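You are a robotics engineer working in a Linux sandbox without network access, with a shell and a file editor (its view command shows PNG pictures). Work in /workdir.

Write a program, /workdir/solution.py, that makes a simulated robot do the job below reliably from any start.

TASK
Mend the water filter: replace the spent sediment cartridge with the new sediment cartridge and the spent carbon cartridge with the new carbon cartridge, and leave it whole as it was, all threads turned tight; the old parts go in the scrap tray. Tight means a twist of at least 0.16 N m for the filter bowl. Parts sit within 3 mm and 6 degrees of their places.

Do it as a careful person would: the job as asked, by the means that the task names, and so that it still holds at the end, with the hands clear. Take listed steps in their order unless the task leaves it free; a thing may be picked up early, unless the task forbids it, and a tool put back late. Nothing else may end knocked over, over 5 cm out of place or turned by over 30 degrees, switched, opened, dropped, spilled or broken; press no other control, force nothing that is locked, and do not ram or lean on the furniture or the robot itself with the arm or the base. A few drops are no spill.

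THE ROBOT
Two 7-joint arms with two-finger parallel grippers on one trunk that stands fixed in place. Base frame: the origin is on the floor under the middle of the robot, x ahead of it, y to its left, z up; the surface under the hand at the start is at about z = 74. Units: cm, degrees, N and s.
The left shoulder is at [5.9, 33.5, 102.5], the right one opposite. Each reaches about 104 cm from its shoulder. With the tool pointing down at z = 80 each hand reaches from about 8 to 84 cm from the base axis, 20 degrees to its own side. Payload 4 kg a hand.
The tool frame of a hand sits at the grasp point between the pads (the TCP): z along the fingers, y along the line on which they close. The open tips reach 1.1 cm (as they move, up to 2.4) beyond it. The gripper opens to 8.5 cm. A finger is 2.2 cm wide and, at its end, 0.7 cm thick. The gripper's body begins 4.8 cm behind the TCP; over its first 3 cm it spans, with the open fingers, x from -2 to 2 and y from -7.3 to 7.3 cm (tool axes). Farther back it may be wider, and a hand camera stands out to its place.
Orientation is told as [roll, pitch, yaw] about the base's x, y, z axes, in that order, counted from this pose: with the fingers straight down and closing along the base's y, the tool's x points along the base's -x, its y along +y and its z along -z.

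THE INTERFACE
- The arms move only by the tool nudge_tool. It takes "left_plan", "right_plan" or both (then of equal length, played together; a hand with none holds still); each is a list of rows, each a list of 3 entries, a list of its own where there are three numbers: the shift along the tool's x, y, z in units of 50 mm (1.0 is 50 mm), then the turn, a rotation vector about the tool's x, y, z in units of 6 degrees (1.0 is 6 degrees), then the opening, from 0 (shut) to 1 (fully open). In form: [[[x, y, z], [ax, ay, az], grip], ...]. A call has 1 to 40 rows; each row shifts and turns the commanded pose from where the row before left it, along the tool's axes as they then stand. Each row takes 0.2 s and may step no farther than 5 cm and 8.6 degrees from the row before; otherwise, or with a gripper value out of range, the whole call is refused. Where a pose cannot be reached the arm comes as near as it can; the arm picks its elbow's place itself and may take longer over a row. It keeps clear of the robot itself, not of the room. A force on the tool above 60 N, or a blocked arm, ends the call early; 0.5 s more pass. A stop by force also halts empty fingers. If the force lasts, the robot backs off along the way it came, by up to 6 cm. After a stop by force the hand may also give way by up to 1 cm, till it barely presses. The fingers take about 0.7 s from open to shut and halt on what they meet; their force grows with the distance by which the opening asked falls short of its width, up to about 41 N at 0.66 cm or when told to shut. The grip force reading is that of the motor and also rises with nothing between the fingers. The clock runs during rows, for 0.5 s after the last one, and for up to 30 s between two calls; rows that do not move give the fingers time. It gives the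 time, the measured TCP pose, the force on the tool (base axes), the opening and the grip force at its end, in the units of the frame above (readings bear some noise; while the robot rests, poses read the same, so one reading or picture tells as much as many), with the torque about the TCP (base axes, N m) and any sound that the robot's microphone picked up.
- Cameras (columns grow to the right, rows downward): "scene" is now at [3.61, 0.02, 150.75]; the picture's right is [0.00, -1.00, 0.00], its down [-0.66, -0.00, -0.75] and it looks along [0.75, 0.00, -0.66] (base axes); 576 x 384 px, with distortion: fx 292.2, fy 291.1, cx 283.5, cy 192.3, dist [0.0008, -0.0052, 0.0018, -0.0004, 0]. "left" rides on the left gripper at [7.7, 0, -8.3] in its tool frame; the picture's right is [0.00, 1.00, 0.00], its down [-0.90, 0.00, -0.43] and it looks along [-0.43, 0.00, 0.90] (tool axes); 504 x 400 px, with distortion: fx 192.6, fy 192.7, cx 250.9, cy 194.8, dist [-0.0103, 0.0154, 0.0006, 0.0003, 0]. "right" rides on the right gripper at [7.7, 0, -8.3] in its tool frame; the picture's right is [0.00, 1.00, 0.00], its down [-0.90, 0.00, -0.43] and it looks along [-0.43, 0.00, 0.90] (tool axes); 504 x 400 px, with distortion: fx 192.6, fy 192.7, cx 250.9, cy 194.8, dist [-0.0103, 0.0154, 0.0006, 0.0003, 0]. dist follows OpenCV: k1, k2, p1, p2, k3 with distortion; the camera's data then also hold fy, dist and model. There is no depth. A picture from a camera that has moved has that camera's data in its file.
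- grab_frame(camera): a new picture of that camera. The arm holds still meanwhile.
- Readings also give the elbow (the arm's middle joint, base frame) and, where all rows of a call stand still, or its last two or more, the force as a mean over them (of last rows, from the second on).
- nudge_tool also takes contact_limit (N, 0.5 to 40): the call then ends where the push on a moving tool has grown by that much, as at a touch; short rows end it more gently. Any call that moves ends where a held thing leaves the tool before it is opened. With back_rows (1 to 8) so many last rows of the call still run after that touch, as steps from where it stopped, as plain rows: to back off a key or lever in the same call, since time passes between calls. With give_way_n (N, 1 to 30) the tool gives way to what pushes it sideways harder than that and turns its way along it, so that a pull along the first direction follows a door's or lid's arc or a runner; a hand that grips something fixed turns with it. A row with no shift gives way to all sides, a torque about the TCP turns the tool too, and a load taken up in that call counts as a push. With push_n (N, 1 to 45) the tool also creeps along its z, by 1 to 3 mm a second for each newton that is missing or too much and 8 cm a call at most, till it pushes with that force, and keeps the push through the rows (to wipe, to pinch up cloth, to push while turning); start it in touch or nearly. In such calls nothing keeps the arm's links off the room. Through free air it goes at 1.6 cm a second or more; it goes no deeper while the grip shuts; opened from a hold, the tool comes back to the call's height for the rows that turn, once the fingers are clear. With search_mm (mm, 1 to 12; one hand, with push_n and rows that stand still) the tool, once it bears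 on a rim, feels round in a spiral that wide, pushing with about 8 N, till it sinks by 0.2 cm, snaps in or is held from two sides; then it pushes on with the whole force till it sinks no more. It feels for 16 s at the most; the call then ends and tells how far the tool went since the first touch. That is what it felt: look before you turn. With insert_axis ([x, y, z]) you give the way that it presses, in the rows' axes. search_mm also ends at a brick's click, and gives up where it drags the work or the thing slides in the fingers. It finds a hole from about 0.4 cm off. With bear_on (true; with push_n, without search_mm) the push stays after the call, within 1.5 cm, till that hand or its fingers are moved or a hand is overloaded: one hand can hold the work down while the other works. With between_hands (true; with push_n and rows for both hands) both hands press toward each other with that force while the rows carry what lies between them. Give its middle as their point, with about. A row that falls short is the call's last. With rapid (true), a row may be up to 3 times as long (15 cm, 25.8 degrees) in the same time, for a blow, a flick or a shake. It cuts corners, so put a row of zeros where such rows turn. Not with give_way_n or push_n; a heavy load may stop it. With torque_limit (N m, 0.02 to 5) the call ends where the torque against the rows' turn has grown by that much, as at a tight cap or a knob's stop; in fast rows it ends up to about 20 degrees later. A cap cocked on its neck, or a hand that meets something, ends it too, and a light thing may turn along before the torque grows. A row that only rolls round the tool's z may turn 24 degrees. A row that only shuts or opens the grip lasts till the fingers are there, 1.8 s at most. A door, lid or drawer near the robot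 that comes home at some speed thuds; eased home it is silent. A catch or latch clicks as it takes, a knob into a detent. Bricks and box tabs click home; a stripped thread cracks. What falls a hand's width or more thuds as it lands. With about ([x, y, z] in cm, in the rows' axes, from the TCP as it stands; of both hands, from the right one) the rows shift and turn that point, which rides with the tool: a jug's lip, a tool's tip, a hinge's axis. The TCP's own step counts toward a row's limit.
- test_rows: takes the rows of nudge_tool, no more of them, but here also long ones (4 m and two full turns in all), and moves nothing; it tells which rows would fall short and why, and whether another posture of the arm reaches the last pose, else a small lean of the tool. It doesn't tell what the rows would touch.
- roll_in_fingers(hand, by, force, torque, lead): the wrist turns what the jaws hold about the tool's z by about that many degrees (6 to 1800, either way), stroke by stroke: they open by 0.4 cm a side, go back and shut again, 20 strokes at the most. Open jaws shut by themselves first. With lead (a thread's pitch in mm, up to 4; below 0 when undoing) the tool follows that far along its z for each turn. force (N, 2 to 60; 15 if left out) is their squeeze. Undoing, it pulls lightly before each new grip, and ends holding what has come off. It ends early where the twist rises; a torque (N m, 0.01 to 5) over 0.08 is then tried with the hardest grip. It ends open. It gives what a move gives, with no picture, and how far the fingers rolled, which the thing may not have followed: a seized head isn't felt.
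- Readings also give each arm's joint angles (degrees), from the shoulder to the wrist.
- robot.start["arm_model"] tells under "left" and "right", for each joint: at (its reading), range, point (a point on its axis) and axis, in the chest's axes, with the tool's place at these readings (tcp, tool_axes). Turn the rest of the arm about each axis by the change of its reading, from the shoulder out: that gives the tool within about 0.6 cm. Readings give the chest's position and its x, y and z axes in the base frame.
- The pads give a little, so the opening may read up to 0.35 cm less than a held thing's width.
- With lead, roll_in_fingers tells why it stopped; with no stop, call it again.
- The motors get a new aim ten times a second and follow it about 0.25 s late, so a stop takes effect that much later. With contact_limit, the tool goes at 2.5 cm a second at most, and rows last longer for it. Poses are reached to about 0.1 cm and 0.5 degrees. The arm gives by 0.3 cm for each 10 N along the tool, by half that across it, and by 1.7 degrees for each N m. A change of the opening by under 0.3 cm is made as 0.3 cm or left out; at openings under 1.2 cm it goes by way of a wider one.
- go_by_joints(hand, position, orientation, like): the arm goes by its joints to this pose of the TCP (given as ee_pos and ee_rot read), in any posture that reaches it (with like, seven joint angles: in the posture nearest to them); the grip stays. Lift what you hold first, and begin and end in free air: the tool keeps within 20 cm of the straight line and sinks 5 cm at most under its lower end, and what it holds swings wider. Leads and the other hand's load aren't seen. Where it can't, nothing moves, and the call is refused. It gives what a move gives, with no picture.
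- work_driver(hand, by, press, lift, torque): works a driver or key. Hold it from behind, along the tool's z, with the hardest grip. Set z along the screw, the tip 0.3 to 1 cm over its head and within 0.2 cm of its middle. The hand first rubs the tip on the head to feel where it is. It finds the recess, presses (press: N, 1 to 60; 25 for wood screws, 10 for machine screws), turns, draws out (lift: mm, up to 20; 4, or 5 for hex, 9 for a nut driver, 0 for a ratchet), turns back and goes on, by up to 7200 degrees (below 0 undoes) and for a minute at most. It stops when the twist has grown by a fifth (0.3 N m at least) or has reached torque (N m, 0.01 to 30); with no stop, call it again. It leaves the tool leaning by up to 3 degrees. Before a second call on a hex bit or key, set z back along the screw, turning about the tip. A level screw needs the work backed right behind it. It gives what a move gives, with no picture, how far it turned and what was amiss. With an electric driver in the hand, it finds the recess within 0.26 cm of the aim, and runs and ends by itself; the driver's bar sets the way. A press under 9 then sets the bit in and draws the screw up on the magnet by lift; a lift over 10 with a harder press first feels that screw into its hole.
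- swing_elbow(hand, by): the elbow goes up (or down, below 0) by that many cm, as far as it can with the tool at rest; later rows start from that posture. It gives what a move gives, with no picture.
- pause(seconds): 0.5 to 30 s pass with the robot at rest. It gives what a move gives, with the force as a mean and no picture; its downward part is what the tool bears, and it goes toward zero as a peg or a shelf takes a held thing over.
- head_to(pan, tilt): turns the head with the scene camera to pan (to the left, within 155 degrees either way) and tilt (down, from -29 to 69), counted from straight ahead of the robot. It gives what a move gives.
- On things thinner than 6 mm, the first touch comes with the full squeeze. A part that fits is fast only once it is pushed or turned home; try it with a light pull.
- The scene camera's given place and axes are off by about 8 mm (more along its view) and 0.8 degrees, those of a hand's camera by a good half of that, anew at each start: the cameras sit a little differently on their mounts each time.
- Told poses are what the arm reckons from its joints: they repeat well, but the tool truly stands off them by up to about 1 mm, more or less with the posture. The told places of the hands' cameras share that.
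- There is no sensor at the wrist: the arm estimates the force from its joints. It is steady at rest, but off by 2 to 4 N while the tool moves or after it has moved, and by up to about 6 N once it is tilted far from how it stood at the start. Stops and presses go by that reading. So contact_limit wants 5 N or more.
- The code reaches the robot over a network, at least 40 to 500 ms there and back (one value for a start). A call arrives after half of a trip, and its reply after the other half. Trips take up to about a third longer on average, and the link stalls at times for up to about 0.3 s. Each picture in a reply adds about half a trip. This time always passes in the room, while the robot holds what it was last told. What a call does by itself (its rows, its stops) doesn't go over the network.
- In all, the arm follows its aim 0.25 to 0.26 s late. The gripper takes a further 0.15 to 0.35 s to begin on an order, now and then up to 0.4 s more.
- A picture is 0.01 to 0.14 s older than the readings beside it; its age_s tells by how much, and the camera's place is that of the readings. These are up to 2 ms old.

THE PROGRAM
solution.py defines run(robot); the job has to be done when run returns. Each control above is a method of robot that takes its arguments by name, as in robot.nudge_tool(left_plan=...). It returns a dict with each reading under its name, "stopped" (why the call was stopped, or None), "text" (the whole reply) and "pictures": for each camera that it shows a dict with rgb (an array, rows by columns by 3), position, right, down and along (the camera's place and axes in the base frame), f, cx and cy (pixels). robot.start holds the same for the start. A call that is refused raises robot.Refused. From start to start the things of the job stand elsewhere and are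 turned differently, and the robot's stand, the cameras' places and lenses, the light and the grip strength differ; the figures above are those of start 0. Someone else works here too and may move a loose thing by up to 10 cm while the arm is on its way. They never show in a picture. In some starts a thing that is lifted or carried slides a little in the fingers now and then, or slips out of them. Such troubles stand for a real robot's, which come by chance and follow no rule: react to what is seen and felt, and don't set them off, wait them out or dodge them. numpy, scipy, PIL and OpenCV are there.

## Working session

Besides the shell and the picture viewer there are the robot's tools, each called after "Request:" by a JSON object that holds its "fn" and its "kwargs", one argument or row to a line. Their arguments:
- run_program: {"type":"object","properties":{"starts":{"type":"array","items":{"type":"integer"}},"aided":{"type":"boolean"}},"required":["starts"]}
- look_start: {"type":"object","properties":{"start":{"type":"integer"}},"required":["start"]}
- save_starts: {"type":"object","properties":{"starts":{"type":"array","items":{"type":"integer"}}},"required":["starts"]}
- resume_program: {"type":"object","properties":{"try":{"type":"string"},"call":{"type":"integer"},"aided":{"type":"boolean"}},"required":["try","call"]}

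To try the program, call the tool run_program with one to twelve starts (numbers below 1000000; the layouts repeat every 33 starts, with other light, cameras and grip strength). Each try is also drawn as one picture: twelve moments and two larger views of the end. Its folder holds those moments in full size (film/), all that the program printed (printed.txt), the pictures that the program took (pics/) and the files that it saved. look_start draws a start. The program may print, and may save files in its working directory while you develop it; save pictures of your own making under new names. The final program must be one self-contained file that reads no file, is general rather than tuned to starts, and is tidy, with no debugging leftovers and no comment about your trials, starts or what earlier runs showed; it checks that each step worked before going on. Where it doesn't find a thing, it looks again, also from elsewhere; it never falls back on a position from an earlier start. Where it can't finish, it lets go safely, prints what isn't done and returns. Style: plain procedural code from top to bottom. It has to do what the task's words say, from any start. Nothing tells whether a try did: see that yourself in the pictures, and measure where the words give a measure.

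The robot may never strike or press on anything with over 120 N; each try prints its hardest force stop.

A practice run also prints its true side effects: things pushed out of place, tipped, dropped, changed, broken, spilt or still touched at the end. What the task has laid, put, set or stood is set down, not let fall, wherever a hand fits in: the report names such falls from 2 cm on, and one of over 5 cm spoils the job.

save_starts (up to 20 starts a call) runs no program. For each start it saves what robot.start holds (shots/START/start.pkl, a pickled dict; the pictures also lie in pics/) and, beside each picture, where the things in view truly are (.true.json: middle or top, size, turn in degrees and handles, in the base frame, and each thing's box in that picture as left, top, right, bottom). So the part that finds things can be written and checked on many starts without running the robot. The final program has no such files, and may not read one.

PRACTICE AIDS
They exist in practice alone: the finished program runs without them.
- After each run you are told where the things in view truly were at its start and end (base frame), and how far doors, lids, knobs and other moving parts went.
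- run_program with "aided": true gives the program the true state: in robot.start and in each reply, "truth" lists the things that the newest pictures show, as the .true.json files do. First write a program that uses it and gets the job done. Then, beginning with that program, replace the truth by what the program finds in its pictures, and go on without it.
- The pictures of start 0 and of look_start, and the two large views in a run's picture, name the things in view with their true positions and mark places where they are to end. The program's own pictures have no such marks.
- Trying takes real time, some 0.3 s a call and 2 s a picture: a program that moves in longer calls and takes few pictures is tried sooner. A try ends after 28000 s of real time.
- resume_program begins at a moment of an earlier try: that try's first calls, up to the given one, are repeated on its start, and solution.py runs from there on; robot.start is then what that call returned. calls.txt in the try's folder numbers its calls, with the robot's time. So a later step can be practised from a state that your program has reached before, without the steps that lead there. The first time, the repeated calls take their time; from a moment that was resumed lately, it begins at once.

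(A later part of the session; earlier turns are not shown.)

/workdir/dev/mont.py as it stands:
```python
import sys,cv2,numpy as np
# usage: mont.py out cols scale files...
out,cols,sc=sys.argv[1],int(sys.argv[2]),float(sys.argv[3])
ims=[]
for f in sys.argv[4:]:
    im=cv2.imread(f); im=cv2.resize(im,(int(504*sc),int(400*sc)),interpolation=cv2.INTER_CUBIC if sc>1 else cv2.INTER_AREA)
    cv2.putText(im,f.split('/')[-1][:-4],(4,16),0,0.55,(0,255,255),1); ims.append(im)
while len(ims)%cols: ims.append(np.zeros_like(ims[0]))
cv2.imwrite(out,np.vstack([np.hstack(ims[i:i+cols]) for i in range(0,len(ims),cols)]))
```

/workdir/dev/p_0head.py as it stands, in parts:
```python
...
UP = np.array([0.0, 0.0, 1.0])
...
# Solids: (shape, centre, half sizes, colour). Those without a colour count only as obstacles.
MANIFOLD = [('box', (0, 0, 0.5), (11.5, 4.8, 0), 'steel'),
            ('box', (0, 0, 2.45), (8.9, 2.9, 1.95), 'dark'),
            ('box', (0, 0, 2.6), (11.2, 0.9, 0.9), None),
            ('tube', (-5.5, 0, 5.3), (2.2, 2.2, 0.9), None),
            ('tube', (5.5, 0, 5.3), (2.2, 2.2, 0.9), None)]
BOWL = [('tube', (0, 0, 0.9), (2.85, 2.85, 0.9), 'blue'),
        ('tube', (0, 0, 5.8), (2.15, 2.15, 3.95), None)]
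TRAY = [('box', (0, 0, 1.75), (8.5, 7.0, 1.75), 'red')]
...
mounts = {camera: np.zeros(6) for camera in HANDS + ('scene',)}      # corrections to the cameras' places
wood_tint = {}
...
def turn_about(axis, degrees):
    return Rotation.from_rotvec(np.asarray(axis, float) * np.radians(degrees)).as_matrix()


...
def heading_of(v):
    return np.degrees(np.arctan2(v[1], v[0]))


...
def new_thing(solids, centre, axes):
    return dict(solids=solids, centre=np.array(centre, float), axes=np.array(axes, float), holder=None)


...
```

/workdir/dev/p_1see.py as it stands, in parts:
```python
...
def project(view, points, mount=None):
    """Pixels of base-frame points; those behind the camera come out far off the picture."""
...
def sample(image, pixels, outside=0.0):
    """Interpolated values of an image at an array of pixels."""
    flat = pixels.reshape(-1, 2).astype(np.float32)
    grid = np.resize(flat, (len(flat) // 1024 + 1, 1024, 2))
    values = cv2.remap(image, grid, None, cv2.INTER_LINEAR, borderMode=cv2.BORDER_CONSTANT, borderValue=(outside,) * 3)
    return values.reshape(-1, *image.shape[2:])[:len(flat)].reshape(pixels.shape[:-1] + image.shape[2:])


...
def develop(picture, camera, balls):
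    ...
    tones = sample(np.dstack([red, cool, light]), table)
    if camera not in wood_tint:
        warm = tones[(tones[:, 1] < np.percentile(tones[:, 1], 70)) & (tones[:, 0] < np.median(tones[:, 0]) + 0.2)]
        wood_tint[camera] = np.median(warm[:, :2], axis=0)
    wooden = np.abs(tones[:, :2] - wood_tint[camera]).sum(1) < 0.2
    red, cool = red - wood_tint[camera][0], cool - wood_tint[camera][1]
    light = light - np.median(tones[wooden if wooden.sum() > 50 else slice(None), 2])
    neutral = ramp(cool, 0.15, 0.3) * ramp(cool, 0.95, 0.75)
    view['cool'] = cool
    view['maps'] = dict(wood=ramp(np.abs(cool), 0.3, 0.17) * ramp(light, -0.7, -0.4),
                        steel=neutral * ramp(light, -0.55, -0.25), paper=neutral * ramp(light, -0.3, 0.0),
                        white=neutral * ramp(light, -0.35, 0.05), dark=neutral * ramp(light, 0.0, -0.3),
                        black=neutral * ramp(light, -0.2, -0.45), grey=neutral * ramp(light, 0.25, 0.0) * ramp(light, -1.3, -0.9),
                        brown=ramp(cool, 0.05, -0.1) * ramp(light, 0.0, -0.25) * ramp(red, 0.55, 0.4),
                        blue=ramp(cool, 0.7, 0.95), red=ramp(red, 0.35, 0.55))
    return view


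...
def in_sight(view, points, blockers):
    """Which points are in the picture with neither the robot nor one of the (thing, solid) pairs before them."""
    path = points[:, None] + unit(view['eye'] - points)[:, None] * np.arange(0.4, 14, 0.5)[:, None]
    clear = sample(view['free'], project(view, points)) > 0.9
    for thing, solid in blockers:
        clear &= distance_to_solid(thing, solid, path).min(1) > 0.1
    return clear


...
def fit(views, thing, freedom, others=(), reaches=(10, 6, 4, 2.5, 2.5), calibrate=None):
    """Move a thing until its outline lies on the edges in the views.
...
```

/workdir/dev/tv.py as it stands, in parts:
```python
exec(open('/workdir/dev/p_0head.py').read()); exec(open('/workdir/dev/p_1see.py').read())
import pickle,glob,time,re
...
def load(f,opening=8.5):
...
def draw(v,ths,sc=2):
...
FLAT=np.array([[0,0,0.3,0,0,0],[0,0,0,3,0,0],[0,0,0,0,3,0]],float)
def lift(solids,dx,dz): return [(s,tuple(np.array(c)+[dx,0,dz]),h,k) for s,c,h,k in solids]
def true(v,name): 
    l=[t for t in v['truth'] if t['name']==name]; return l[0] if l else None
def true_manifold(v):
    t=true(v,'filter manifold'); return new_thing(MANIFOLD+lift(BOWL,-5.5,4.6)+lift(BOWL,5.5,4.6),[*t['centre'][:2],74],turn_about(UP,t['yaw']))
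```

```bash
cd /workdir
ls runs/008_start4/*.png runs/009_start4/*.png runs/011_start4/*.png | xargs -n1 basename | tr '\n' ' '; python3 dev/mont.py m1.png 4 0.9 runs/008_start4/c{0,1,2,3,4,5,6,7,8,9,10}.png runs/009_start4/c11.png; grep -h "reach" -r runs/*/printed.txt | cut -c1-400 | sort | uniq | head
```

```text
c0.png c1.png c10.png c2.png c3.png c4.png c5.png c6.png c7.png c8.png c9.png film.png c11.png c12.png c13.png c14.png c15.png c16.png c17.png c18.png c19.png film.png x.png f0.png f1.png f2.png f3.png f4.png f5.png film.png g0.png g1.png g2.png g3.png g4.png g5.png h0.png h1.png h2.png h3.png h4.png h5.png x.png      right hand out of reach, approached as far as the arm can: row 1 (row 1: joint 4 at its end (1 is at the shoulder); short by 2.1 cm and 0.0 degrees) | right joints allow a turn about the tool's z of: [310.0, -30.0]
     right hand out of reach, approached as far as the arm can: row 10 (row 10: joint 7 at its end (1 is at the shoulder); short by 2.5 cm and 3.0 degrees) | right joints allow a turn about the tool's z of: [350.0, 0.0]
     right hand out of reach, approached as far as the arm can: row 2 (row 2: joint 4 at its end (1 is at the shoulder); short by 2.1 cm and 0.0 degrees) | right joints allow a turn about the tool's z of: [310.0, -40.0]
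     right hand out of reach, approached as far as the arm can: row 5 (row 5: joint 4 at its end (1 is at the shoulder); short by 1.1 cm and 7.0 degrees) | right joints allow a turn about the tool's z of: [320.0, -20.0]
     right hand out of reach, approached as far as the arm can: row 5 (row 5: joint 4 at its end (1 is at the shoulder); short by 3.7 cm and 0.0 degrees) | right joints allow a turn about the tool's z of: [340.0, 0.0]
['right hand out of reach, approached as far as the arm can: row 1 (row 1: joint 6, 7 at its end (1 is at the shoulder); short by 0.1 cm and 8.0 degrees)']
['right hand out of reach, approached as far as the arm can: row 1 (row 1: joint 6, 7 at its end (1 is at the shoulder); short by 1.1 cm and 7.0 degrees)']
['right hand out of reach, approached as far as the arm can: row 2 (row 2: joint 6, 7 at its end (1 is at the shoulder); short by 0.1 cm and 3.0 degrees)']
{'stopped': None, 'text': 'every row is in reach', 'every row is in reach': '', 'truth': [{'name': 'filter manifold', 'centre': [62.4, 6.4, 77.1], 'size': [23.0, 9.6, 6.2], 'yaw': -84.0, 'tilt': 0, 'foot_top_z': [74.0, 80.2]}, {'name': 'new sediment cartridge', 'centre': [84.5, -16.8, 75.5], 'size': [3.1, 2.9, 9.0], 'yaw': -90.0, 'tilt': 90, 'foot_top_z': [73.4, 77.6]}, {'name': 'new carbon cartri
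{'stopped': None, 'text': 'left hand would fall short: row 1 (row 1: joint 7 at its end (1 is at the shoulder); short by 0.0 cm and 63.0 degrees; another posture of the arm reaches the last pose)', 'left hand would fall short': 'row 1 (row 1: joint 7 at its end (1 is at the shoulder); short by 0.0 cm and 63.0 degrees; another posture of the arm reaches the last pose)', 'truth': [{'name': 'filter m
```

View /workdir/m1.png

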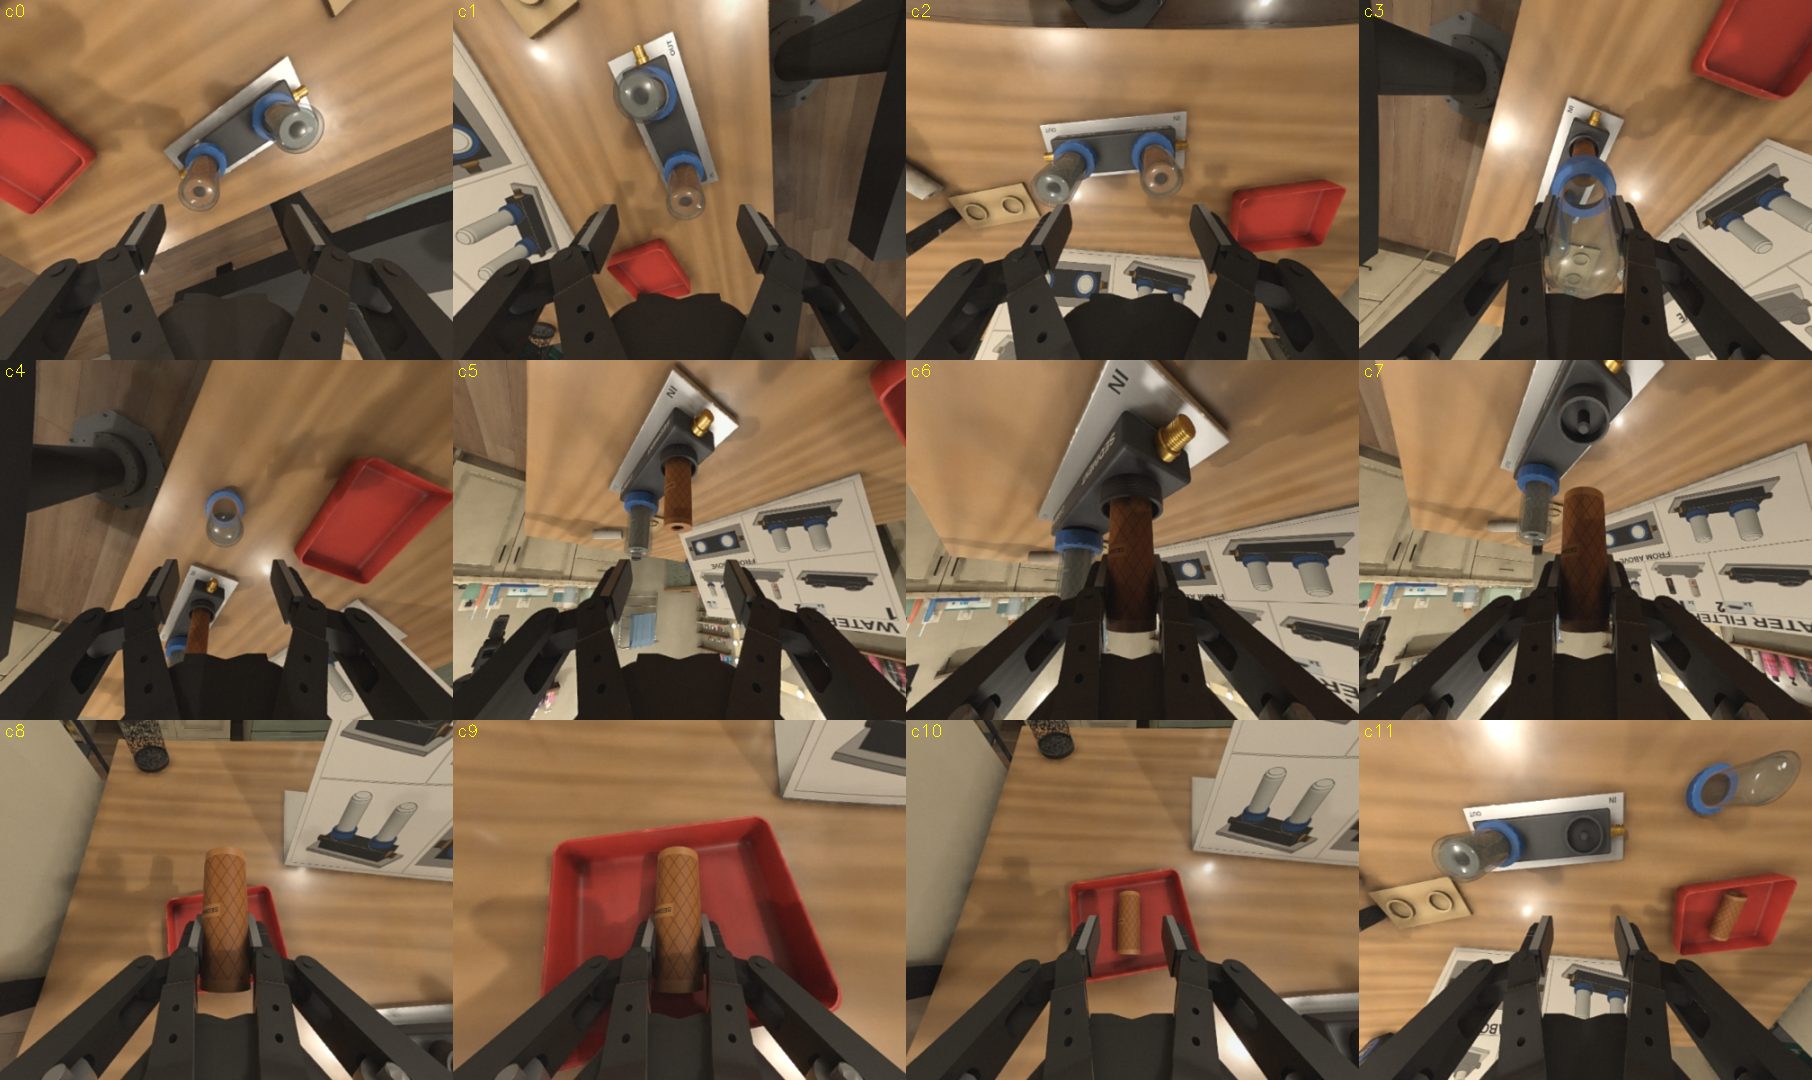

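```bash
cd /workdir/dev; python3 - <<'E'
import re
s=open('p_0head.py').read()
s=s.replace("""MANIFOLD = [('box', (0, 0, 0.5), (11.5, 4.8, 0), 'steel'),
            ('box', (0, 0, 2.45), (8.9, 2.9, 1.95), 'dark'),
            ('box', (0, 0, 2.6), (11.2, 0.9, 0.9), None),
            ('tube', (-5.5, 0, 5.3), (2.2, 2.2, 0.9), None),
            ('tube', (5.5, 0, 5.3), (2.2, 2.2, 0.9), None)]
BOWL = [('tube', (0, 0, 0.9), (2.85, 2.85, 0.9), 'blue'),
        ('tube', (0, 0, 5.8), (2.15, 2.15, 3.95), None)]""","""MANIFOLD = [('box', (0, 0, 0.87), (11.45, 4.77, 0), 'steel'),
            ('box', (0, 0, 2.36), (9.1, 2.9, 1.45), 'dark'),
            ('box', (0, 0, 2.4), (11.2, 0.9, 0.9), None),
            ('tube', (-5.5, 0, 5.0), (2.2, 2.2, 1.2), None),
            ('tube', (5.5, 0, 5.0), (2.2, 2.2, 1.2), None)]
BOWL = [('tube', (0, 0, 0.81), (2.86, 2.86, 0.76), 'blue'),
        ('tube', (0, 0, 5.6), (2.15, 2.15, 4.05), None)]""")
open('p_0head.py','w').write(s)
E
cat > t3.py <<'E'
exec(open('tv.py').read())
def tones(v,P):
    log=np.log(v['rgb']+4); t=np.dstack([log[...,0]-log[...,1],log[...,2]-log[...,0],log[...,1]])
    w=t[(v['maps']['wood']>.9)&(v['free']>.9)]; s=sample(t,project(v,P))-np.median(w,0)
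    return np.percentile(s,[10,50,90],axis=0).T.round(2).tolist()
def axis(t): return turn_about(UP,t['yaw'])@turn_about([1,0,0],t['tilt'])@UP
for f in [f'../runs/008_start4/c{i}.pkl' for i in (0,4,5,6,7,8,9,10)]+[f'../runs/009_start4/c{i}.pkl' for i in (11,12,13)]:
    d=pickle.load(open(f,'rb')); d['cam']='left'; pickle.dump(d,open(f,'wb'))
    v=load(f)
    for t in v['truth']:
        if t['name'].startswith('spent sed'): print(f[-7:],'brown',tones(v,t['centre']+np.linspace(-3,3,20)[:,None]*axis(t)))
        if t['name']=='filter bowl' and t['centre'][2]<80: print(f[-7:],'glass',tones(v,t['centre']+np.linspace(-1,4,20)[:,None]*UP))
    log=np.log(v['rgb']+4); t=np.dstack([log[...,0]-log[...,1],log[...,2]-log[...,0],log[...,1]]); w=t[(v['maps']['wood']>.5)&(v['free']>.9)]; print('    wood',np.percentile(w-np.median(w,0),[2,10,90,98],axis=0).T.round(2).tolist(),np.median(w,0))
# leaflet
vs=[]
for d in sorted(glob.glob('../runs/012*')):
    wood_tint.clear(); v=load(d+'/s0.pkl'); t=[x for x in v['truth'] if x['name'].startswith('water')]
    print([x['name'] for x in v['truth']])
    if t: vs.append((v,t[0])); print(t[0])
E
python3 t3.py; python3 mont.py ../m1.png 4 1.0 ../runs/012*/s0.png
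```

```text
/c0.pkl brown [[-0.03, 0.05, 0.08], [-0.06, 0.01, 0.12], [-0.54, -0.49, -0.1]]
    wood [[-0.05, -0.03, 0.04, 0.08], [-0.17, -0.12, 0.11, 0.14], [-0.47, -0.34, 0.11, 0.16]] [ 0.26 -0.62  4.9 ]
/c4.pkl glass [[-0.31, -0.23, -0.15], [0.38, 0.58, 0.84], [-0.55, -0.07, -0.04]]
/c4.pkl brown [[0.11, 0.27, 0.29], [-0.41, -0.38, -0.09], [-1.03, -0.97, -0.77]]
    wood [[-0.07, -0.05, 0.03, 0.05], [-0.1, -0.07, 0.17, 0.2], [-0.33, -0.2, 0.18, 0.26]] [ 0.27 -0.67  4.67]
/c5.pkl glass [[-0.26, -0.26, -0.26], [0.63, 0.63, 0.63], [-4.86, -4.86, -4.86]]
/c5.pkl brown [[0.25, 0.26, 0.28], [-0.49, -0.45, -0.42], [-1.12, -0.97, -0.9]]
    wood [[-0.06, -0.04, 0.03, 0.06], [-0.12, -0.07, 0.12, 0.15], [-0.37, -0.25, 0.14, 0.19]] [ 0.26 -0.62  4.84]
/c6.pkl glass [[-0.25, -0.25, -0.25], [0.62, 0.62, 0.62], [-4.84, -4.84, -4.84]]
/c6.pkl brown [[0.21, 0.25, 0.27], [-0.37, -0.33, -0.13], [-1.49, -1.33, -1.23]]
    wood [[-0.04, -0.02, 0.03, 0.04], [-0.13, -0.08, 0.06, 0.12], [-0.37, -0.28, 0.14, 0.19]] [ 0.25 -0.62  4.84]
/c7.pkl glass [[-0.26, -0.26, -0.26], [0.63, 0.63, 0.63], [-4.88, -4.88, -4.88]]
/c7.pkl brown [[0.2, 0.26, 0.28], [-0.38, -0.3, -0.09], [-1.52, -1.32, -1.2]]
    wood [[-0.06, -0.03, 0.03, 0.04], [-0.11, -0.08, 0.09, 0.15], [-0.33, -0.2, 0.13, 0.19]] [ 0.26 -0.62  4.88]
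/c8.pkl glass [[-0.28, -0.28, -0.28], [0.7, 0.7, 0.7], [-4.73, -4.73, -4.73]]
/c8.pkl brown [[0.14, 0.15, 0.18], [-0.32, -0.25, -0.17], [-0.67, -0.25, -0.17]]
    wood [[-0.06, -0.03, 0.03, 0.12], [-0.14, -0.06, 0.1, 0.2], [-0.32, -0.21, 0.14, 0.19]] [ 0.28 -0.7   4.73]
/c9.pkl glass [[-0.28, -0.28, -0.28], [0.69, 0.69, 0.69], [-4.81, -4.81, -4.81]]
/c9.pkl brown [[0.14, 0.16, 0.18], [-0.3, -0.26, -0.17], [-0.74, -0.33, -0.22]]
    wood [[-0.05, -0.03, 0.02, 0.14], [-0.12, -0.04, 0.1, 0.16], [-0.28, -0.1, 0.07, 0.11]] [ 0.28 -0.69  4.81]
c10.pkl glass [[-0.28, -0.28, -0.28], [0.7, 0.7, 0.7], [-4.7, -4.7, -4.7]]
c10.pkl brown [[0.14, 0.15, 0.16], [-0.24, -0.23, -0.21], [-0.22, -0.2, -0.16]]
    wood [[-0.06, -0.03, 0.03, 0.05], [-0.09, -0.06, 0.1, 0.19], [-0.32, -0.19, 0.12, 0.17]] [ 0.28 -0.7   4.7 ]
c11.pkl glass [[-0.29, -0.12, -0.12], [0.23, 0.26, 0.8], [-0.33, -0.15, -0.08]]
c11.pkl brown [[0.18, 0.18, 0.19], [-0.34, -0.32, -0.3], [-0.33, -0.31, -0.29]]
    wood [[-0.08, -0.04, 0.03, 0.06], [-0.11, -0.08, 0.11, 0.17], [-0.39, -0.23, 0.2, 0.25]] [ 0.27 -0.65  4.88]
c12.pkl glass [[-0.27, -0.27, -0.11], [0.19, 0.66, 0.66], [-4.87, -4.87, -0.09]]
c12.pkl brown [[-0.22, -0.18, -0.14], [0.36, 0.46, 0.5], [-1.49, -1.35, -1.11]]
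    wood [[-0.06, -0.04, 0.03, 0.05], [-0.12, -0.08, 0.12, 0.18], [-0.32, -0.18, 0.18, 0.23]] [ 0.27 -0.66  4.87]
c13.pkl glass [[-0.26, -0.26, -0.26], [0.65, 0.65, 0.65], [-4.82, -4.82, -4.82]]
c13.pkl brown [[-0.26, -0.26, -0.26], [0.65, 0.65, 0.65], [-4.82, -4.82, -4.82]]
    wood [[-0.05, -0.03, 0.03, 0.07], [-0.17, -0.08, 0.1, 0.17], [-0.41, -0.3, 0.19, 0.24]] [ 0.26 -0.65  4.82]
['filter manifold', 'new sediment cartridge', 'new carbon cartridge', 'filter bowl', 'filter bowl', 'spent sediment cartridge', 'spent carbon cartridge', 'scrap', 'cartridge board']
['filter manifold', 'new sediment cartridge', 'new carbon cartridge', 'filter bowl', 'filter bowl', 'spent sediment cartridge', 'spent carbon cartridge', 'scrap', 'scrap tray', 'cartridge board']
['filter manifold', 'new sediment cartridge', 'new carbon cartridge', 'filter bowl', 'filter bowl', 'spent sediment cartridge', 'spent carbon cartridge', 'scrap']
['filter manifold', 'new sediment cartridge', 'new carbon cartridge', 'filter bowl', 'filter bowl', 'spent sediment cartridge', 'spent carbon cartridge', 'scrap']
['filter manifold', 'new sediment cartridge', 'new carbon cartridge', 'filter bowl', 'filter bowl', 'spent sediment cartridge', 'spent carbon cartridge', 'scrap', 'cartridge board']
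['filter manifold', 'new sediment cartridge', 'new carbon cartridge', 'filter bowl', 'filter bowl', 'spent sediment cartridge', 'spent carbon cartridge', 'scrap', 'cartridge board', 'scrap tray']
['filter manifold', 'new sediment cartridge', 'new carbon cartridge', 'filter bowl', 'filter bowl', 'spent sediment cartridge', 'spent carbon cartridge', 'scrap', 'scrap tray', 'cartridge board']
['filter manifold', 'new sediment cartridge', 'new carbon cartridge', 'filter bowl', 'filter bowl', 'spent sediment cartridge', 'spent carbon cartridge', 'scrap']
```

View /workdir/m1.png

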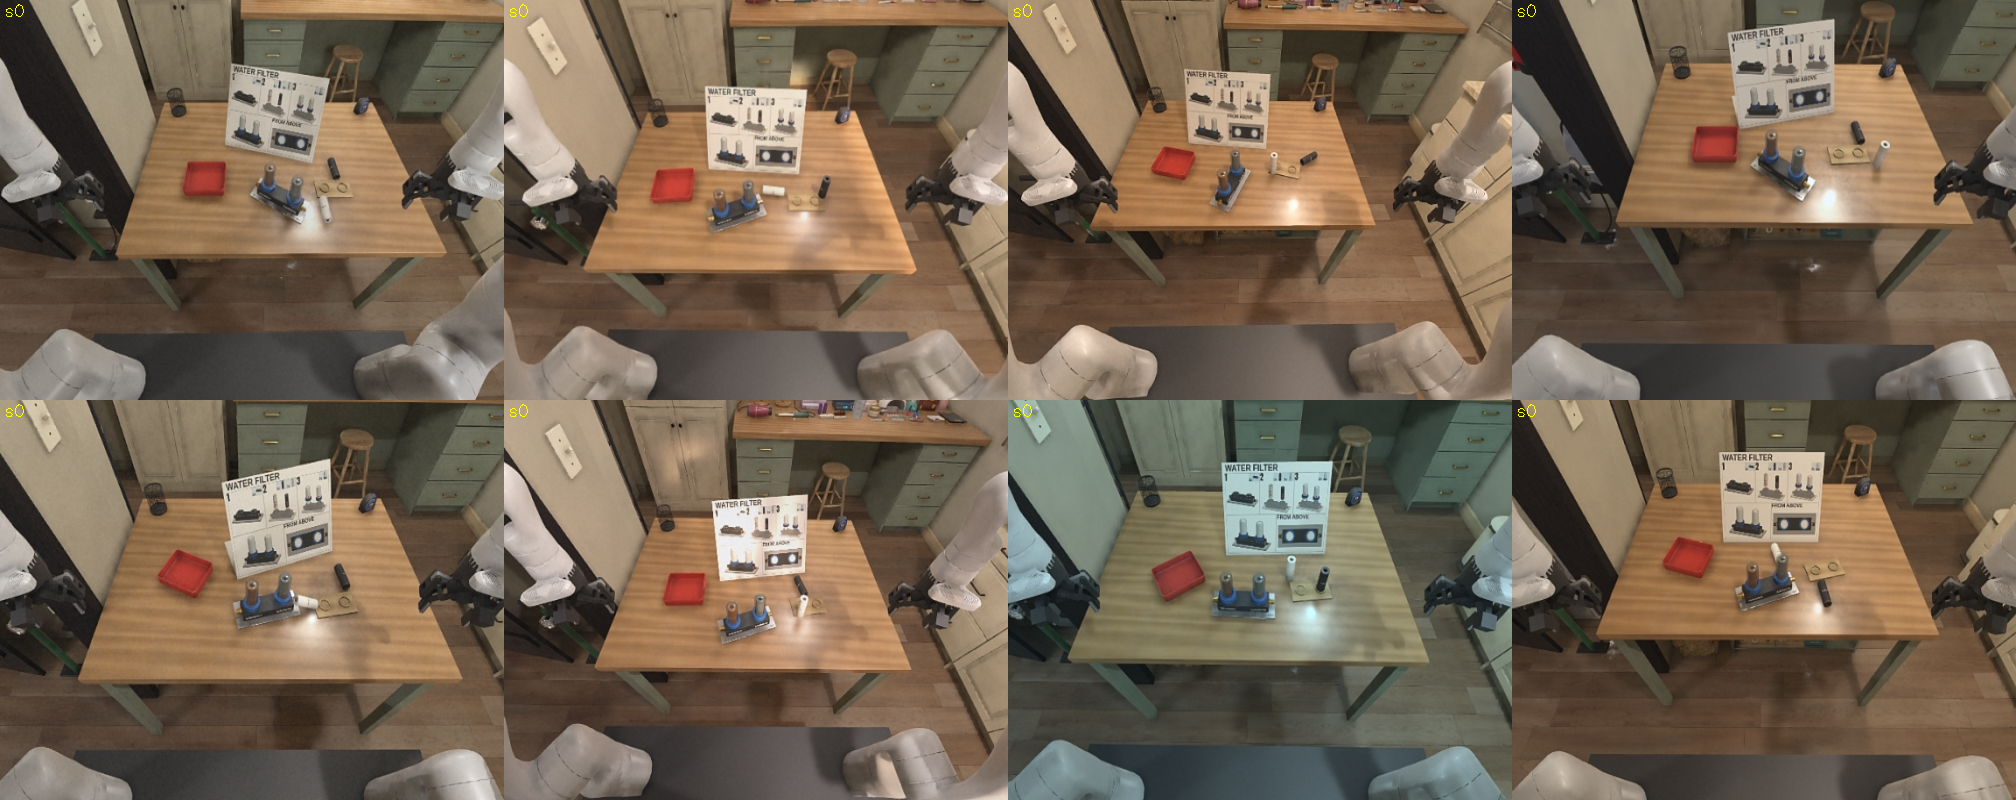

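```bash
cd /workdir/dev; cat > t3.py <<'E'
exec(open('tv.py').read())
L={15:([82.4,0.6],-94),29:([81.7,-5.3],-83),31:([88.5,-7.3],-88)}
for k,(c,yaw) in L.items():
    wood_tint.clear(); v=load(f'../runs/012_start{k}/s0.pkl')
    # calibrate scene roughly on manifold
    T=true_manifold(v); mounts['scene']=np.zeros(6); fit([v],T,FLAT*1e-3,calibrate='scene')
    best=[]
    for lean in (20,25,30,35,40):
      for hh in (13.5,14,14.5,15,15.5,16,17):
        A=turn_about(UP,yaw)@turn_about([1,0,0],90-lean)
        th=new_thing([('box',(0,0,0),(21,hh,0),'paper')],[c[0]-2,c[1],74.2+hh*np.cos(np.radians(lean))],A)
        th,q,n=fit([v],th,FLAT,reaches=(12,8,5,3,2.5))
        best.append((round(q,2),lean,hh,(turn_about(UP,-yaw)@(th['centre']-[*c,74])).round(1).tolist(),round(heading_of(th['axes'][:,0])-yaw,1)))
    print(k,sorted(best)[::-1][:4])
E
python3 t3.py
```

```text
15 [(np.float64(0.96), 30, 15, [0.0, -1.9, 13.2], np.float64(0.3)), (np.float64(0.93), 25, 15, [0.0, -2.9, 13.8], np.float64(0.1)), (np.float64(0.92), 25, 14, [0.0, -3.5, 12.9], np.float64(0.0)), (np.float64(0.88), 30, 14, [0.1, -2.5, 12.3], np.float64(0.4))]
29 [(np.float64(0.96), 30, 15, [0.3, -2.0, 13.2], np.float64(-0.7)), (np.float64(0.91), 30, 14, [0.3, -2.6, 12.3], np.float64(-0.8)), (np.float64(0.9), 25, 15, [0.3, -2.9, 13.8], np.float64(0.9)), (np.float64(0.9), 25, 14, [0.2, -3.5, 12.9], np.float64(0.0))]
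31 [(np.float64(1.0), 30, 15, [0.1, -2.0, 13.2], np.float64(-0.8)), (np.float64(0.95), 25, 15, [0.1, -3.1, 13.8], np.float64(-0.3)), (np.float64(0.93), 25, 13.5, [0.1, -3.7, 12.4], np.float64(-0.0)), (np.float64(0.91), 30, 13.5, [0.1, -2.8, 11.9], np.float64(-0.8))]
```

```bash
cd /workdir/dev
cat > p_0head.py <<'E'
"""Replace both cartridges of a two-stage water filter.

For each socket: unscrew the bowl and stand it on the table, lay the spent cartridge in the scrap
tray, seat the new one, and screw the bowl on again until it is felt to be tight.
Things are found by colour and measured by fitting the outlines of simple solids to the pictures.
Units: cm, degrees, N. The z of a bowl or a cartridge is its long axis, from foot to top.
"""
import cv2
import numpy as np
from scipy.spatial.transform import Rotation

TABLE = 74.0
SEATED = 8.9                   # heights over the table: the middle of a cartridge in its socket,
BOWL_HOME = 4.6                # the rim of a tight bowl,
BOWL_LOOSE = 5.7               # and the rim of one that only rests on the thread
HEADROOM = 89.0                # above this height a hand is clear of all but the leaflet
SOCKETS = {'sediment': -5.5, 'carbon': 5.5}
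PITCH = 0.3
THREAD = 1090.0                # degrees from loose to tight
TIGHT = 0.3                    # N m, with a margin over what is asked
FULL_OPENING = 8.5
UP = np.array([0.0, 0.0, 1.0])
DOWN = np.diag([-1.0, 1.0, -1.0])
HANDS = {'left': 1, 'right': -1}

# Solids: (shape, centre, half sizes, colour). Those without a colour count only as obstacles.
MANIFOLD = [('box', (0, 0, 0.87), (11.45, 4.77, 0), 'steel'),
            ('box', (0, 0, 2.36), (9.1, 2.9, 1.45), 'dark'),
            ('box', (0, 0, 2.4), (11.2, 0.9, 0.9), None),
            ('tube', (-5.5, 0, 5.0), (2.2, 2.2, 1.2), None),
            ('tube', (5.5, 0, 5.0), (2.2, 2.2, 1.2), None)]
BOWL = [('tube', (0, 0, 0.81), (2.86, 2.86, 0.76), 'blue'),
        ('tube', (0, 0, 5.4), (2.15, 2.15, 3.85), 'glass')]
TRAY = ([('box', (0, 0, 1.75), (8.5, 7.0, 1.75), 'red'), ('box', (0, 0, 0.2), (8.0, 6.5, 0.2), None)]
        + [('box', (8.0 * side, 0, 1.7), (0.3, 6.8, 1.6), None) for side in (-1, 1)]
        + [('box', (0, 6.5 * side, 1.7), (8.3, 0.3, 1.6), None) for side in (-1, 1)])
LEAFLET = [('box', (0, 0, 0), (21.0, 15.0, 0), 'paper'), ('box', (0, -2, -4.3), (21.0, 12.0, 4.0), None)]
CARTRIDGES = {'new sediment': 'white', 'new carbon': 'black', 'spent sediment': 'brown', 'spent carbon': 'grey'}

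things = {}                    # name -> dict(solids, centre, axes, holder, ...)
mounts = {camera: np.zeros(6) for camera in ('left', 'right', 'scene')}      # corrections to the cameras' places
wood_tint = {}
arms = {}
state = {}


class Mishap(Exception):
    """A step did not go as planned."""


# ---------------------------------------------------------------- geometry

def unit(v):
    return v / np.linalg.norm(v, axis=-1, keepdims=True)


def turn_about(axis, degrees):
    return Rotation.from_rotvec(np.multiply.outer(np.radians(degrees), axis)).as_matrix()


def level(heading):
    """The horizontal unit vector with this heading."""
    return turn_about(UP, heading)[..., 0]


def heading_of(v):
    return np.degrees(np.arctan2(v[..., 1], v[..., 0]))


def wrapped(degrees):
    return (degrees + 180) % 360 - 180


def axes_around(z):
    """Right-handed axes with this z; their x is level."""
    x = unit(np.cross(UP if abs(z[2]) < 0.999 else [0, 1, 0], z))
    return np.column_stack([x, np.cross(z, x), z])


def ramp(x, low, high):
    return np.clip((x - low) / (high - low), 0, 1)


def solids_of(name):
    if name in CARTRIDGES:
        return [('tube', (0, 0, 0), (1.5, 1.5, 4.5), CARTRIDGES[name])]
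    return {'manifold': MANIFOLD, 'tray': TRAY, 'leaflet': LEAFLET}.get(name, BOWL)


def new_thing(solids, centre, axes):
    return dict(solids=solids, centre=np.array(centre, float), axes=np.array(axes, float), holder=None, rough=True)


def distance_to_solid(thing, solid, points):
    shape, centre, half, _ = solid
    local = (points - thing['centre']) @ thing['axes'] - centre
    if shape == 'box':
        gap = np.abs(local) - half
    else:
        gap = np.stack([np.hypot(local[..., 0], local[..., 1]) - half[0], np.abs(local[..., 2]) - half[2]], -1)
    return np.linalg.norm(np.maximum(gap, 0), axis=-1) + np.minimum(gap.max(-1), 0)


def distance_to_things(others, points):
    """The distance from each point to the nearest of these things; the tray's red hull is hollow."""
    nearest = np.full(points.shape[:-1], 99.0)
    for thing in others:
        for solid in thing['solids']:
            if solid[3] != 'red':
                nearest = np.minimum(nearest, distance_to_solid(thing, solid, points))
    return nearest


def tip_reach(opening):
    """How far the finger tips stand beyond the TCP."""
    return 2.4 - 1.3 * (max(opening - 0.8, 0) / 7.7) ** 2


def gripper_balls(opening):
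    """Rows of x, y, z, radius in the tool frame that fill out the fingers, hand, camera and wrist."""
    tip, pad = tip_reach(opening), opening / 2
    balls = []
    for side in (-1, 1):
        balls += [(x, side * (pad + 0.35), tip - 0.25, 0.35) for x in (-0.85, 0, 0.85)]
        balls += [(x, side * (pad + r), tip - back, r) for x in (-0.6, 0.6) for back, r in ((1.1, 0.5), (2.0, 0.6), (3.0, 0.7))]
        balls += [(x, side * (pad + out), tip - back, r) for x in (-0.7, 0.7) for out, back, r in ((1.4, 4.3, 1.2), (2.2, 5.8, 1.3))]
        balls += [(x, side * (pad / 2 + 1.2), -4.9, 1.0) for x in (-1.0, 1.0)]
        balls += [(0, side * (pad / 2 + 3.4), -7.0, 2.0), (0, side * 1.6, -7.2, 2.4)]
    balls += [(0, 0, z, 4.0) for z in (-10, -13)] + [(0, 0, z, 4.8) for z in (-17, -22, -27, -32)]
    balls += [(7.7, 0, -9.3, 2.4), (5.0, 0, -11.5, 2.0)] + [(5.8, y, -16.5, 2.6) for y in (-2.6, 0, 2.6)]
    return np.array(balls)


def load_balls(solids, centre, axes):
    """Balls along the walls of a bowl or cartridge in this pose."""
    points = [np.add(middle, (half[0] - 0.4) * level(angle) + z * (half[2] - 0.4) * UP)
              for _, middle, half, _ in solids for angle in range(0, 360, 60) for z in (-1, 0, 1)]
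    return np.column_stack([points @ axes.T + centre, np.full(len(points), 0.5)])


E
python3 - <<'E'
s=open('/workdir/dev/p_1see.py').read()
s=s.replace("""    view['cool'] = cool
""","""    view['cool'] = cool
""").replace("""                        brown=ramp(cool, 0.05, -0.1) * ramp(light, 0.0, -0.25) * ramp(red, 0.55, 0.4),
""","""                        brown=ramp(red - cool / 2, 0.13, 0.22) * ramp(red, 0.5, 0.38),
                        glass=ramp(cool, 0.08, 0.2) * ramp(cool, 0.95, 0.75) * ramp(light, -0.9, -0.6),
""")
s=s.replace("""    path = points[:, None] + unit(view['eye'] - points)[:, None] * np.arange(0.4, 14, 0.5)[:, None]
""","""    steps = np.minimum(np.arange(0.4, 24, 0.6), np.linalg.norm(view['eye'] - points, axis=1)[:, None])
    path = points[:, None] + unit(view['eye'] - points)[:, None] * steps[..., None]
""")
s+='''

# ---------------------------------------------------------------- finding things

def stances(name):
    """The ways in which a thing may rest on the table: (axes, height of its centre)."""
    if name == 'leaflet':
        return [(turn_about(UP, yaw) @ turn_about([1, 0, 0], 60), TABLE + 13.2) for yaw in range(-138, -40, 8)]
    if name in ('manifold', 'tray'):
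        return [(turn_about(UP, yaw), TABLE) for yaw in range(0, 180, 6)]
    if name in CARTRIDGES:
        return [(np.eye(3), TABLE + 4.8)] + [(axes_around(level(h)), TABLE + 1.7) for h in range(0, 180, 12)]
    return [(np.eye(3), TABLE)] + [(axes_around(unit(level(h) - 0.08 * UP)), TABLE + 2.9) for h in range(0, 360, 15)]


def marks(thing):
    """For each coloured solid: its colour, points within it, and points just around it."""
    spread = np.random.default_rng(0).uniform(-1, 1, (400, 3))
    for solid in thing['solids']:
        _, centre, half, colour = solid
        if colour:
            rest = [dict(thing, solids=[s for s in thing['solids'] if s is not solid and s[3]])]
            within, around = ((centre + spread * size) @ thing['axes'].T + thing['centre']
                              for size in (np.multiply(half, 0.9), half + 2.5 * np.sign(half)))
            within = within[(distance_to_solid(thing, solid, within) < 1e-6) & (distance_to_things(rest, within + UP) > 0)]
            around = around[(distance_to_solid(thing, solid, around + [[[0, 0, -1.5]], [[0, 0, 0]]]).min(0) > 1.0)
                            & (around[:, 2] > TABLE) & (distance_to_things(rest, around) > 0)]
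            yield colour, within[:24], around[:24]


def unexplained(view, others):
    """A mask of the pixels that show neither the robot nor one of these things, the tray aside."""
    mask = view['free'].copy()
    corners = np.array(np.meshgrid([-1, 1], [-1, 1], [-1, 1])).reshape(3, -1).T
    rims = np.array([level(a) + z * UP for a in range(0, 360, 30) for z in (-1, 1)])
    for thing in others:
        for shape, centre, half, colour in thing['solids']:
            points = (centre + (corners if shape == 'box' else rims) * half) @ thing['axes'].T + thing['centre']
            if colour not in (None, 'red') and ((points - view['eye']) @ view['axes'][2]).min() > 1:
                cv2.fillConvexPoly(mask, cv2.convexHull(project(view, points).astype(np.int32)), 0)
    return mask


def likely_poses(views, solids, rests, others, count):
    """The poses on the table in which the colours of the views best suit these solids."""
    cell = 0.7
    grid = np.stack(np.meshgrid(np.arange(25, 120, cell), np.arange(-75, 75, cell), 0, indexing='ij'), -1)[:, :, 0]
    masks = [unexplained(view, others) for view in views]
    layers = {}

    def likeness(colour, points):
        total = 0
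        for x, y, z in points:
            if (colour, round(z)) not in layers:
                seen = sum(sample(np.dstack([view['maps'][colour] * mask, mask]), project(view, grid + round(z) * UP))
                           for view, mask in zip(views, masks))
                layers[colour, round(z)] = seen[..., 0] / np.maximum(seen[..., 1], 1)
            total = total + np.roll(layers[colour, round(z)], (-round(x / cell), -round(y / cell)), (0, 1))
        return total / max(len(points), 1)

    scores = np.array([np.mean([likeness(colour, within) - likeness(colour, around)
                                for colour, within, around in marks(new_thing(solids, height * UP, axes))], axis=0)
                       for axes, height in rests])
    poses = []
    while len(poses) < count and scores.max() > 0.15:
        k, i, j = np.unravel_index(scores.argmax(), scores.shape)
        poses.append(new_thing(solids, grid[i, j] + rests[k][1] * UP, rests[k][0]))
        alike = [abs(axes[2, 2] - rests[k][0][2, 2]) < 0.5 for axes, _ in rests]
        scores[alike, max(i - 5, 0):i + 6, max(j - 5, 0):j + 6] = 0
    return poses


def filled(views, thing, others):
    """How well the part of a thing that is in sight has its colours."""
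    blockers = [(t, s) for t in others for s in t['solids'] if s[3] != 'red']
    shares = []
    for colour, within, _ in marks(thing):
        seen = np.concatenate([sample(view['maps'][colour], project(view, within))[in_sight(view, within, blockers)] for view in views])
        shares += [seen.mean()] if len(seen) else []
    return np.mean(shares) if shares else 0.0


def leeway(turn, shift, tilt=0.0, rise=0.0):
    """Freedom for fit: degrees about the vertical, cm along the table, degrees of tilt and cm of height."""
    sizes = np.r_[np.radians([tilt, tilt, turn]), shift, shift, rise]
    return np.diag(sizes)[sizes > 0]


def measure(views, thing, freedom, others, **options):
    """The fitted thing, and a figure from 0 to 1 for how surely it is there."""
    thing, share, count = fit(views, thing, freedom, others, **options)
    return thing, share * ramp(count, 5, 25) * ramp(filled(views, thing, others), 0.1, 0.6)


def search(views, name, solids, others):
    """The surest pose of a thing anywhere on the table, and how sure it is."""
    loose = name not in ('manifold', 'tray', 'leaflet')
    freedom = leeway(15, 2, 15, 1.5) if loose and len(views) > 1 else leeway(15, 2)
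    reaches = (4, 3, 2.5) if views[0]['camera'] == 'scene' else (12, 8, 6, 4, 2.5, 2.5)
    found = [measure(views, pose, freedom, others, reaches=reaches)
             for pose in likely_poses(views, solids, stances(name), others, 4 if loose else 2)]
    return max(found, key=lambda pair: pair[1], default=(None, 0.0))
'''
open('/workdir/dev/p_1see.py','w').write(s)
s=open('/workdir/dev/tv.py').read()
s=s.replace("def lift(solids,dx,dz): return [(s,tuple(np.array(c)+[dx,0,dz]),h,k) for","def lift(solids,dx,dz): return [(s,tuple(np.array(c)+[dx,0,dz]),h,None if k=='glass' else k) for")
s+='''
def taxis(t): return turn_about(UP,t['yaw'])@turn_about([1,0,0],t['tilt'])@UP
WHOLE=MANIFOLD+lift(BOWL,-5.5,4.6)+lift(BOWL,5.5,4.6)
'''
open('/workdir/dev/tv.py','w').write(s)
E
cat > t4.py <<'E'
exec(open('tv.py').read())
ims=[]
for d in sorted(glob.glob('../runs/012*')):
    wood_tint.clear()
    for c in mounts: mounts[c]=np.zeros(6)
    v=load(d+'/s0.pkl'); oth=[]; t0=time.time(); line=d[-7:]
    for n,tn in (('leaflet',None),('manifold','filter manifold'),('tray','scrap'),('new sediment','new sediment cartridge'),('new carbon','new carbon cartridge')):
        th,q=search([v],n,WHOLE if n=='manifold' else solids_of(n),oth)
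        if th is None: line+=f' | {n} NONE'; continue
        oth.append(th); t=true(v,tn)
        line+=f" | {n} {q:.2f}"+(f" {(th['centre']-t.get('centre',t.get('top')))[:2].round(1)}" if t else '')
        if 'new' in n: line+=f" {np.degrees(np.arccos(min(1,abs(th['axes'][:,2]@taxis(t))))):.0f}"
    print(line,round(time.time()-t0,1)); ims.append(draw(v,oth,2)[80:480,250:900])
    load(d+'/s2.pkl'); vs=[load(f'{d}/r{i}.pkl') for i in range(3)]
    oth[1],q,n=fit(vs,oth[1],FLAT,calibrate='right',reaches=(20,12,8,6,4,2.5,2.5)); print('   cal',round(q,2),oth[1]['centre']-true_manifold(v)['centre'])
    for j,n in enumerate(('new sediment','new carbon')):
        t0=time.time(); vs=[load(f'{d}/n{j}{i}.pkl') for i in range(2)]; th,q=search(vs,n,solids_of(n),oth[:3]); t=true(v,n+' cartridge')
        print('   ',n,round(q,2),th and (th['centre']-t['centre'],t['tilt'],round(np.degrees(np.arccos(min(1,abs(th['axes'][:,2]@taxis(t))))),1)),round(time.time()-t0,1))
cv2.imwrite('../m1.png',np.vstack([np.hstack(ims[i:i+3]+[ims[0]*0]*(3-len(ims[i:i+3]))) for i in (0,3,6)]))
E
python3 t4.py
```

```text
start10 | leaflet 0.11 | manifold 0.68 [ 1.  -0.3] | tray 0.99 [1.2 0.5] | new sediment 0.58 [62.1 39.7] 90 | new carbon 1.00 [ 1.2 -0.4] 0 0.6
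   cal 0.92 [-0.11 -0.14  0.  ]
    new sediment 0.92 (array([32.09, 14.58,  3.17]), 90, np.float64(28.2)) 0.3
    new carbon 0.91 (array([ 0.02,  0.05, -0.15]), 90, np.float64(0.8)) 0.3
start15 | leaflet 0.98 | manifold 0.84 [-0.1 -1.5] | tray 0.85 [ 0.  -1.9] | new sediment 1.00 [-0.  -1.6] 0 | new carbon 0.95 [ 3.  -3.3] 90 0.6
   cal 0.92 [ 0.05 -0.03  0.  ]
    new sediment 1.0 (array([ 0.09, -0.12,  0.19]), 90, np.float64(2.5)) 0.3
    new carbon 0.99 (array([ 0.05, -0.09,  0.11]), 0, np.float64(0.3)) 0.3
start16 | leaflet 0.74 | manifold 0.85 [0.1 1.6] | tray 1.00 [0.4 2.5] | new sediment 0.85 [4.  0.6] 90 | new carbon 0.83 [-10.3 100.8] 90 0.6
   cal 0.93 [ 0.06 -0.11  0.  ]
    new sediment 0.62 (array([19.57,  3.36, -4.71]), 0, np.float64(89.0)) 0.3
    new carbon 0.96 (array([ 0.08, -0.08, -0.01]), 90, np.float64(0.7)) 0.3
start18 | leaflet 0.10 | manifold 0.47 [2.3 1. ] | tray 0.89 [4.4 0.5] | new sediment 0.90 [ 7.5 -2.7] 90 | new carbon 0.83 [3.7 0.5] 12 0.6
   cal 0.91 [-0.   -0.13  0.  ]
    new sediment 0.86 (array([-0.02, -0.21,  0.1 ]), 0, np.float64(0.5)) 0.3
    new carbon 0.82 (array([-0.1 , -0.29, -0.01]), 90, np.float64(0.4)) 0.3
start28 | leaflet 0.79 | manifold 0.86 [0.2 0.1] | tray 0.95 [0.4 0.7] | new sediment 0.96 [ 1.7 -0.4] 29 | new carbon 0.95 [ 0.2 -0.2] 1 0.6
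   cal 0.94 [-0.05 -0.    0.  ]
    new sediment 0.88 (array([-0.13, -0.01, -0.07]), 62, np.float64(17.1)) 0.3
    new carbon 0.97 (array([-0.1 ,  0.01,  0.  ]), 90, np.float64(0.8)) 0.2
start29 | leaflet 1.00 | manifold 0.90 [-0.9  1.3] | tray 0.95 [-0.3  1.4] | new sediment 0.82 [-0.6  1.1] 0 | new carbon 0.62 [-38.8 -16.3] 73 0.6
   cal 0.93 [0.06 0.04 0.  ]
    new sediment 0.91 (array([0.17, 0.01, 0.23]), 0, np.float64(0.4)) 0.3
    new carbon 0.96 (array([ 0.09, -0.02,  0.12]), 90, np.float64(0.7)) 0.3
start31 | leaflet 1.00 | manifold 0.76 [ 0.6 -0.3] | tray 0.42 [ 0.2 -2.4] | new sediment 0.88 [ 5.7 -1.4] 90 | new carbon 0.92 [ 49.7 -22.4] 90 0.6
   cal 0.94 [0.08 0.08 0.  ]
    new sediment 0.64 (array([11.64, 22.67, -3.85]), 0, np.float64(78.2)) 0.3
    new carbon 0.86 (array([0.16, 0.05, 0.01]), 0, np.float64(1.6)) 0.3
_start5 | leaflet 0.10 | manifold 0.87 [-1.6 -0.4] | tray 0.59 [-1.5 -1.2] | new sediment 0.70 [35.4 25.1] 11 | new carbon 0.98 [-1.6 -0.2] 0 0.7
   cal 0.9 [-0.02 -0.21  0.  ]
    new sediment 0.49 (array([ 14.97, -20.71,   0.51]), 90, np.float64(47.7)) 0.3
    new carbon 0.99 (array([ 0.  , -0.16,  0.  ]), 90, np.float64(1.6)) 0.3
```

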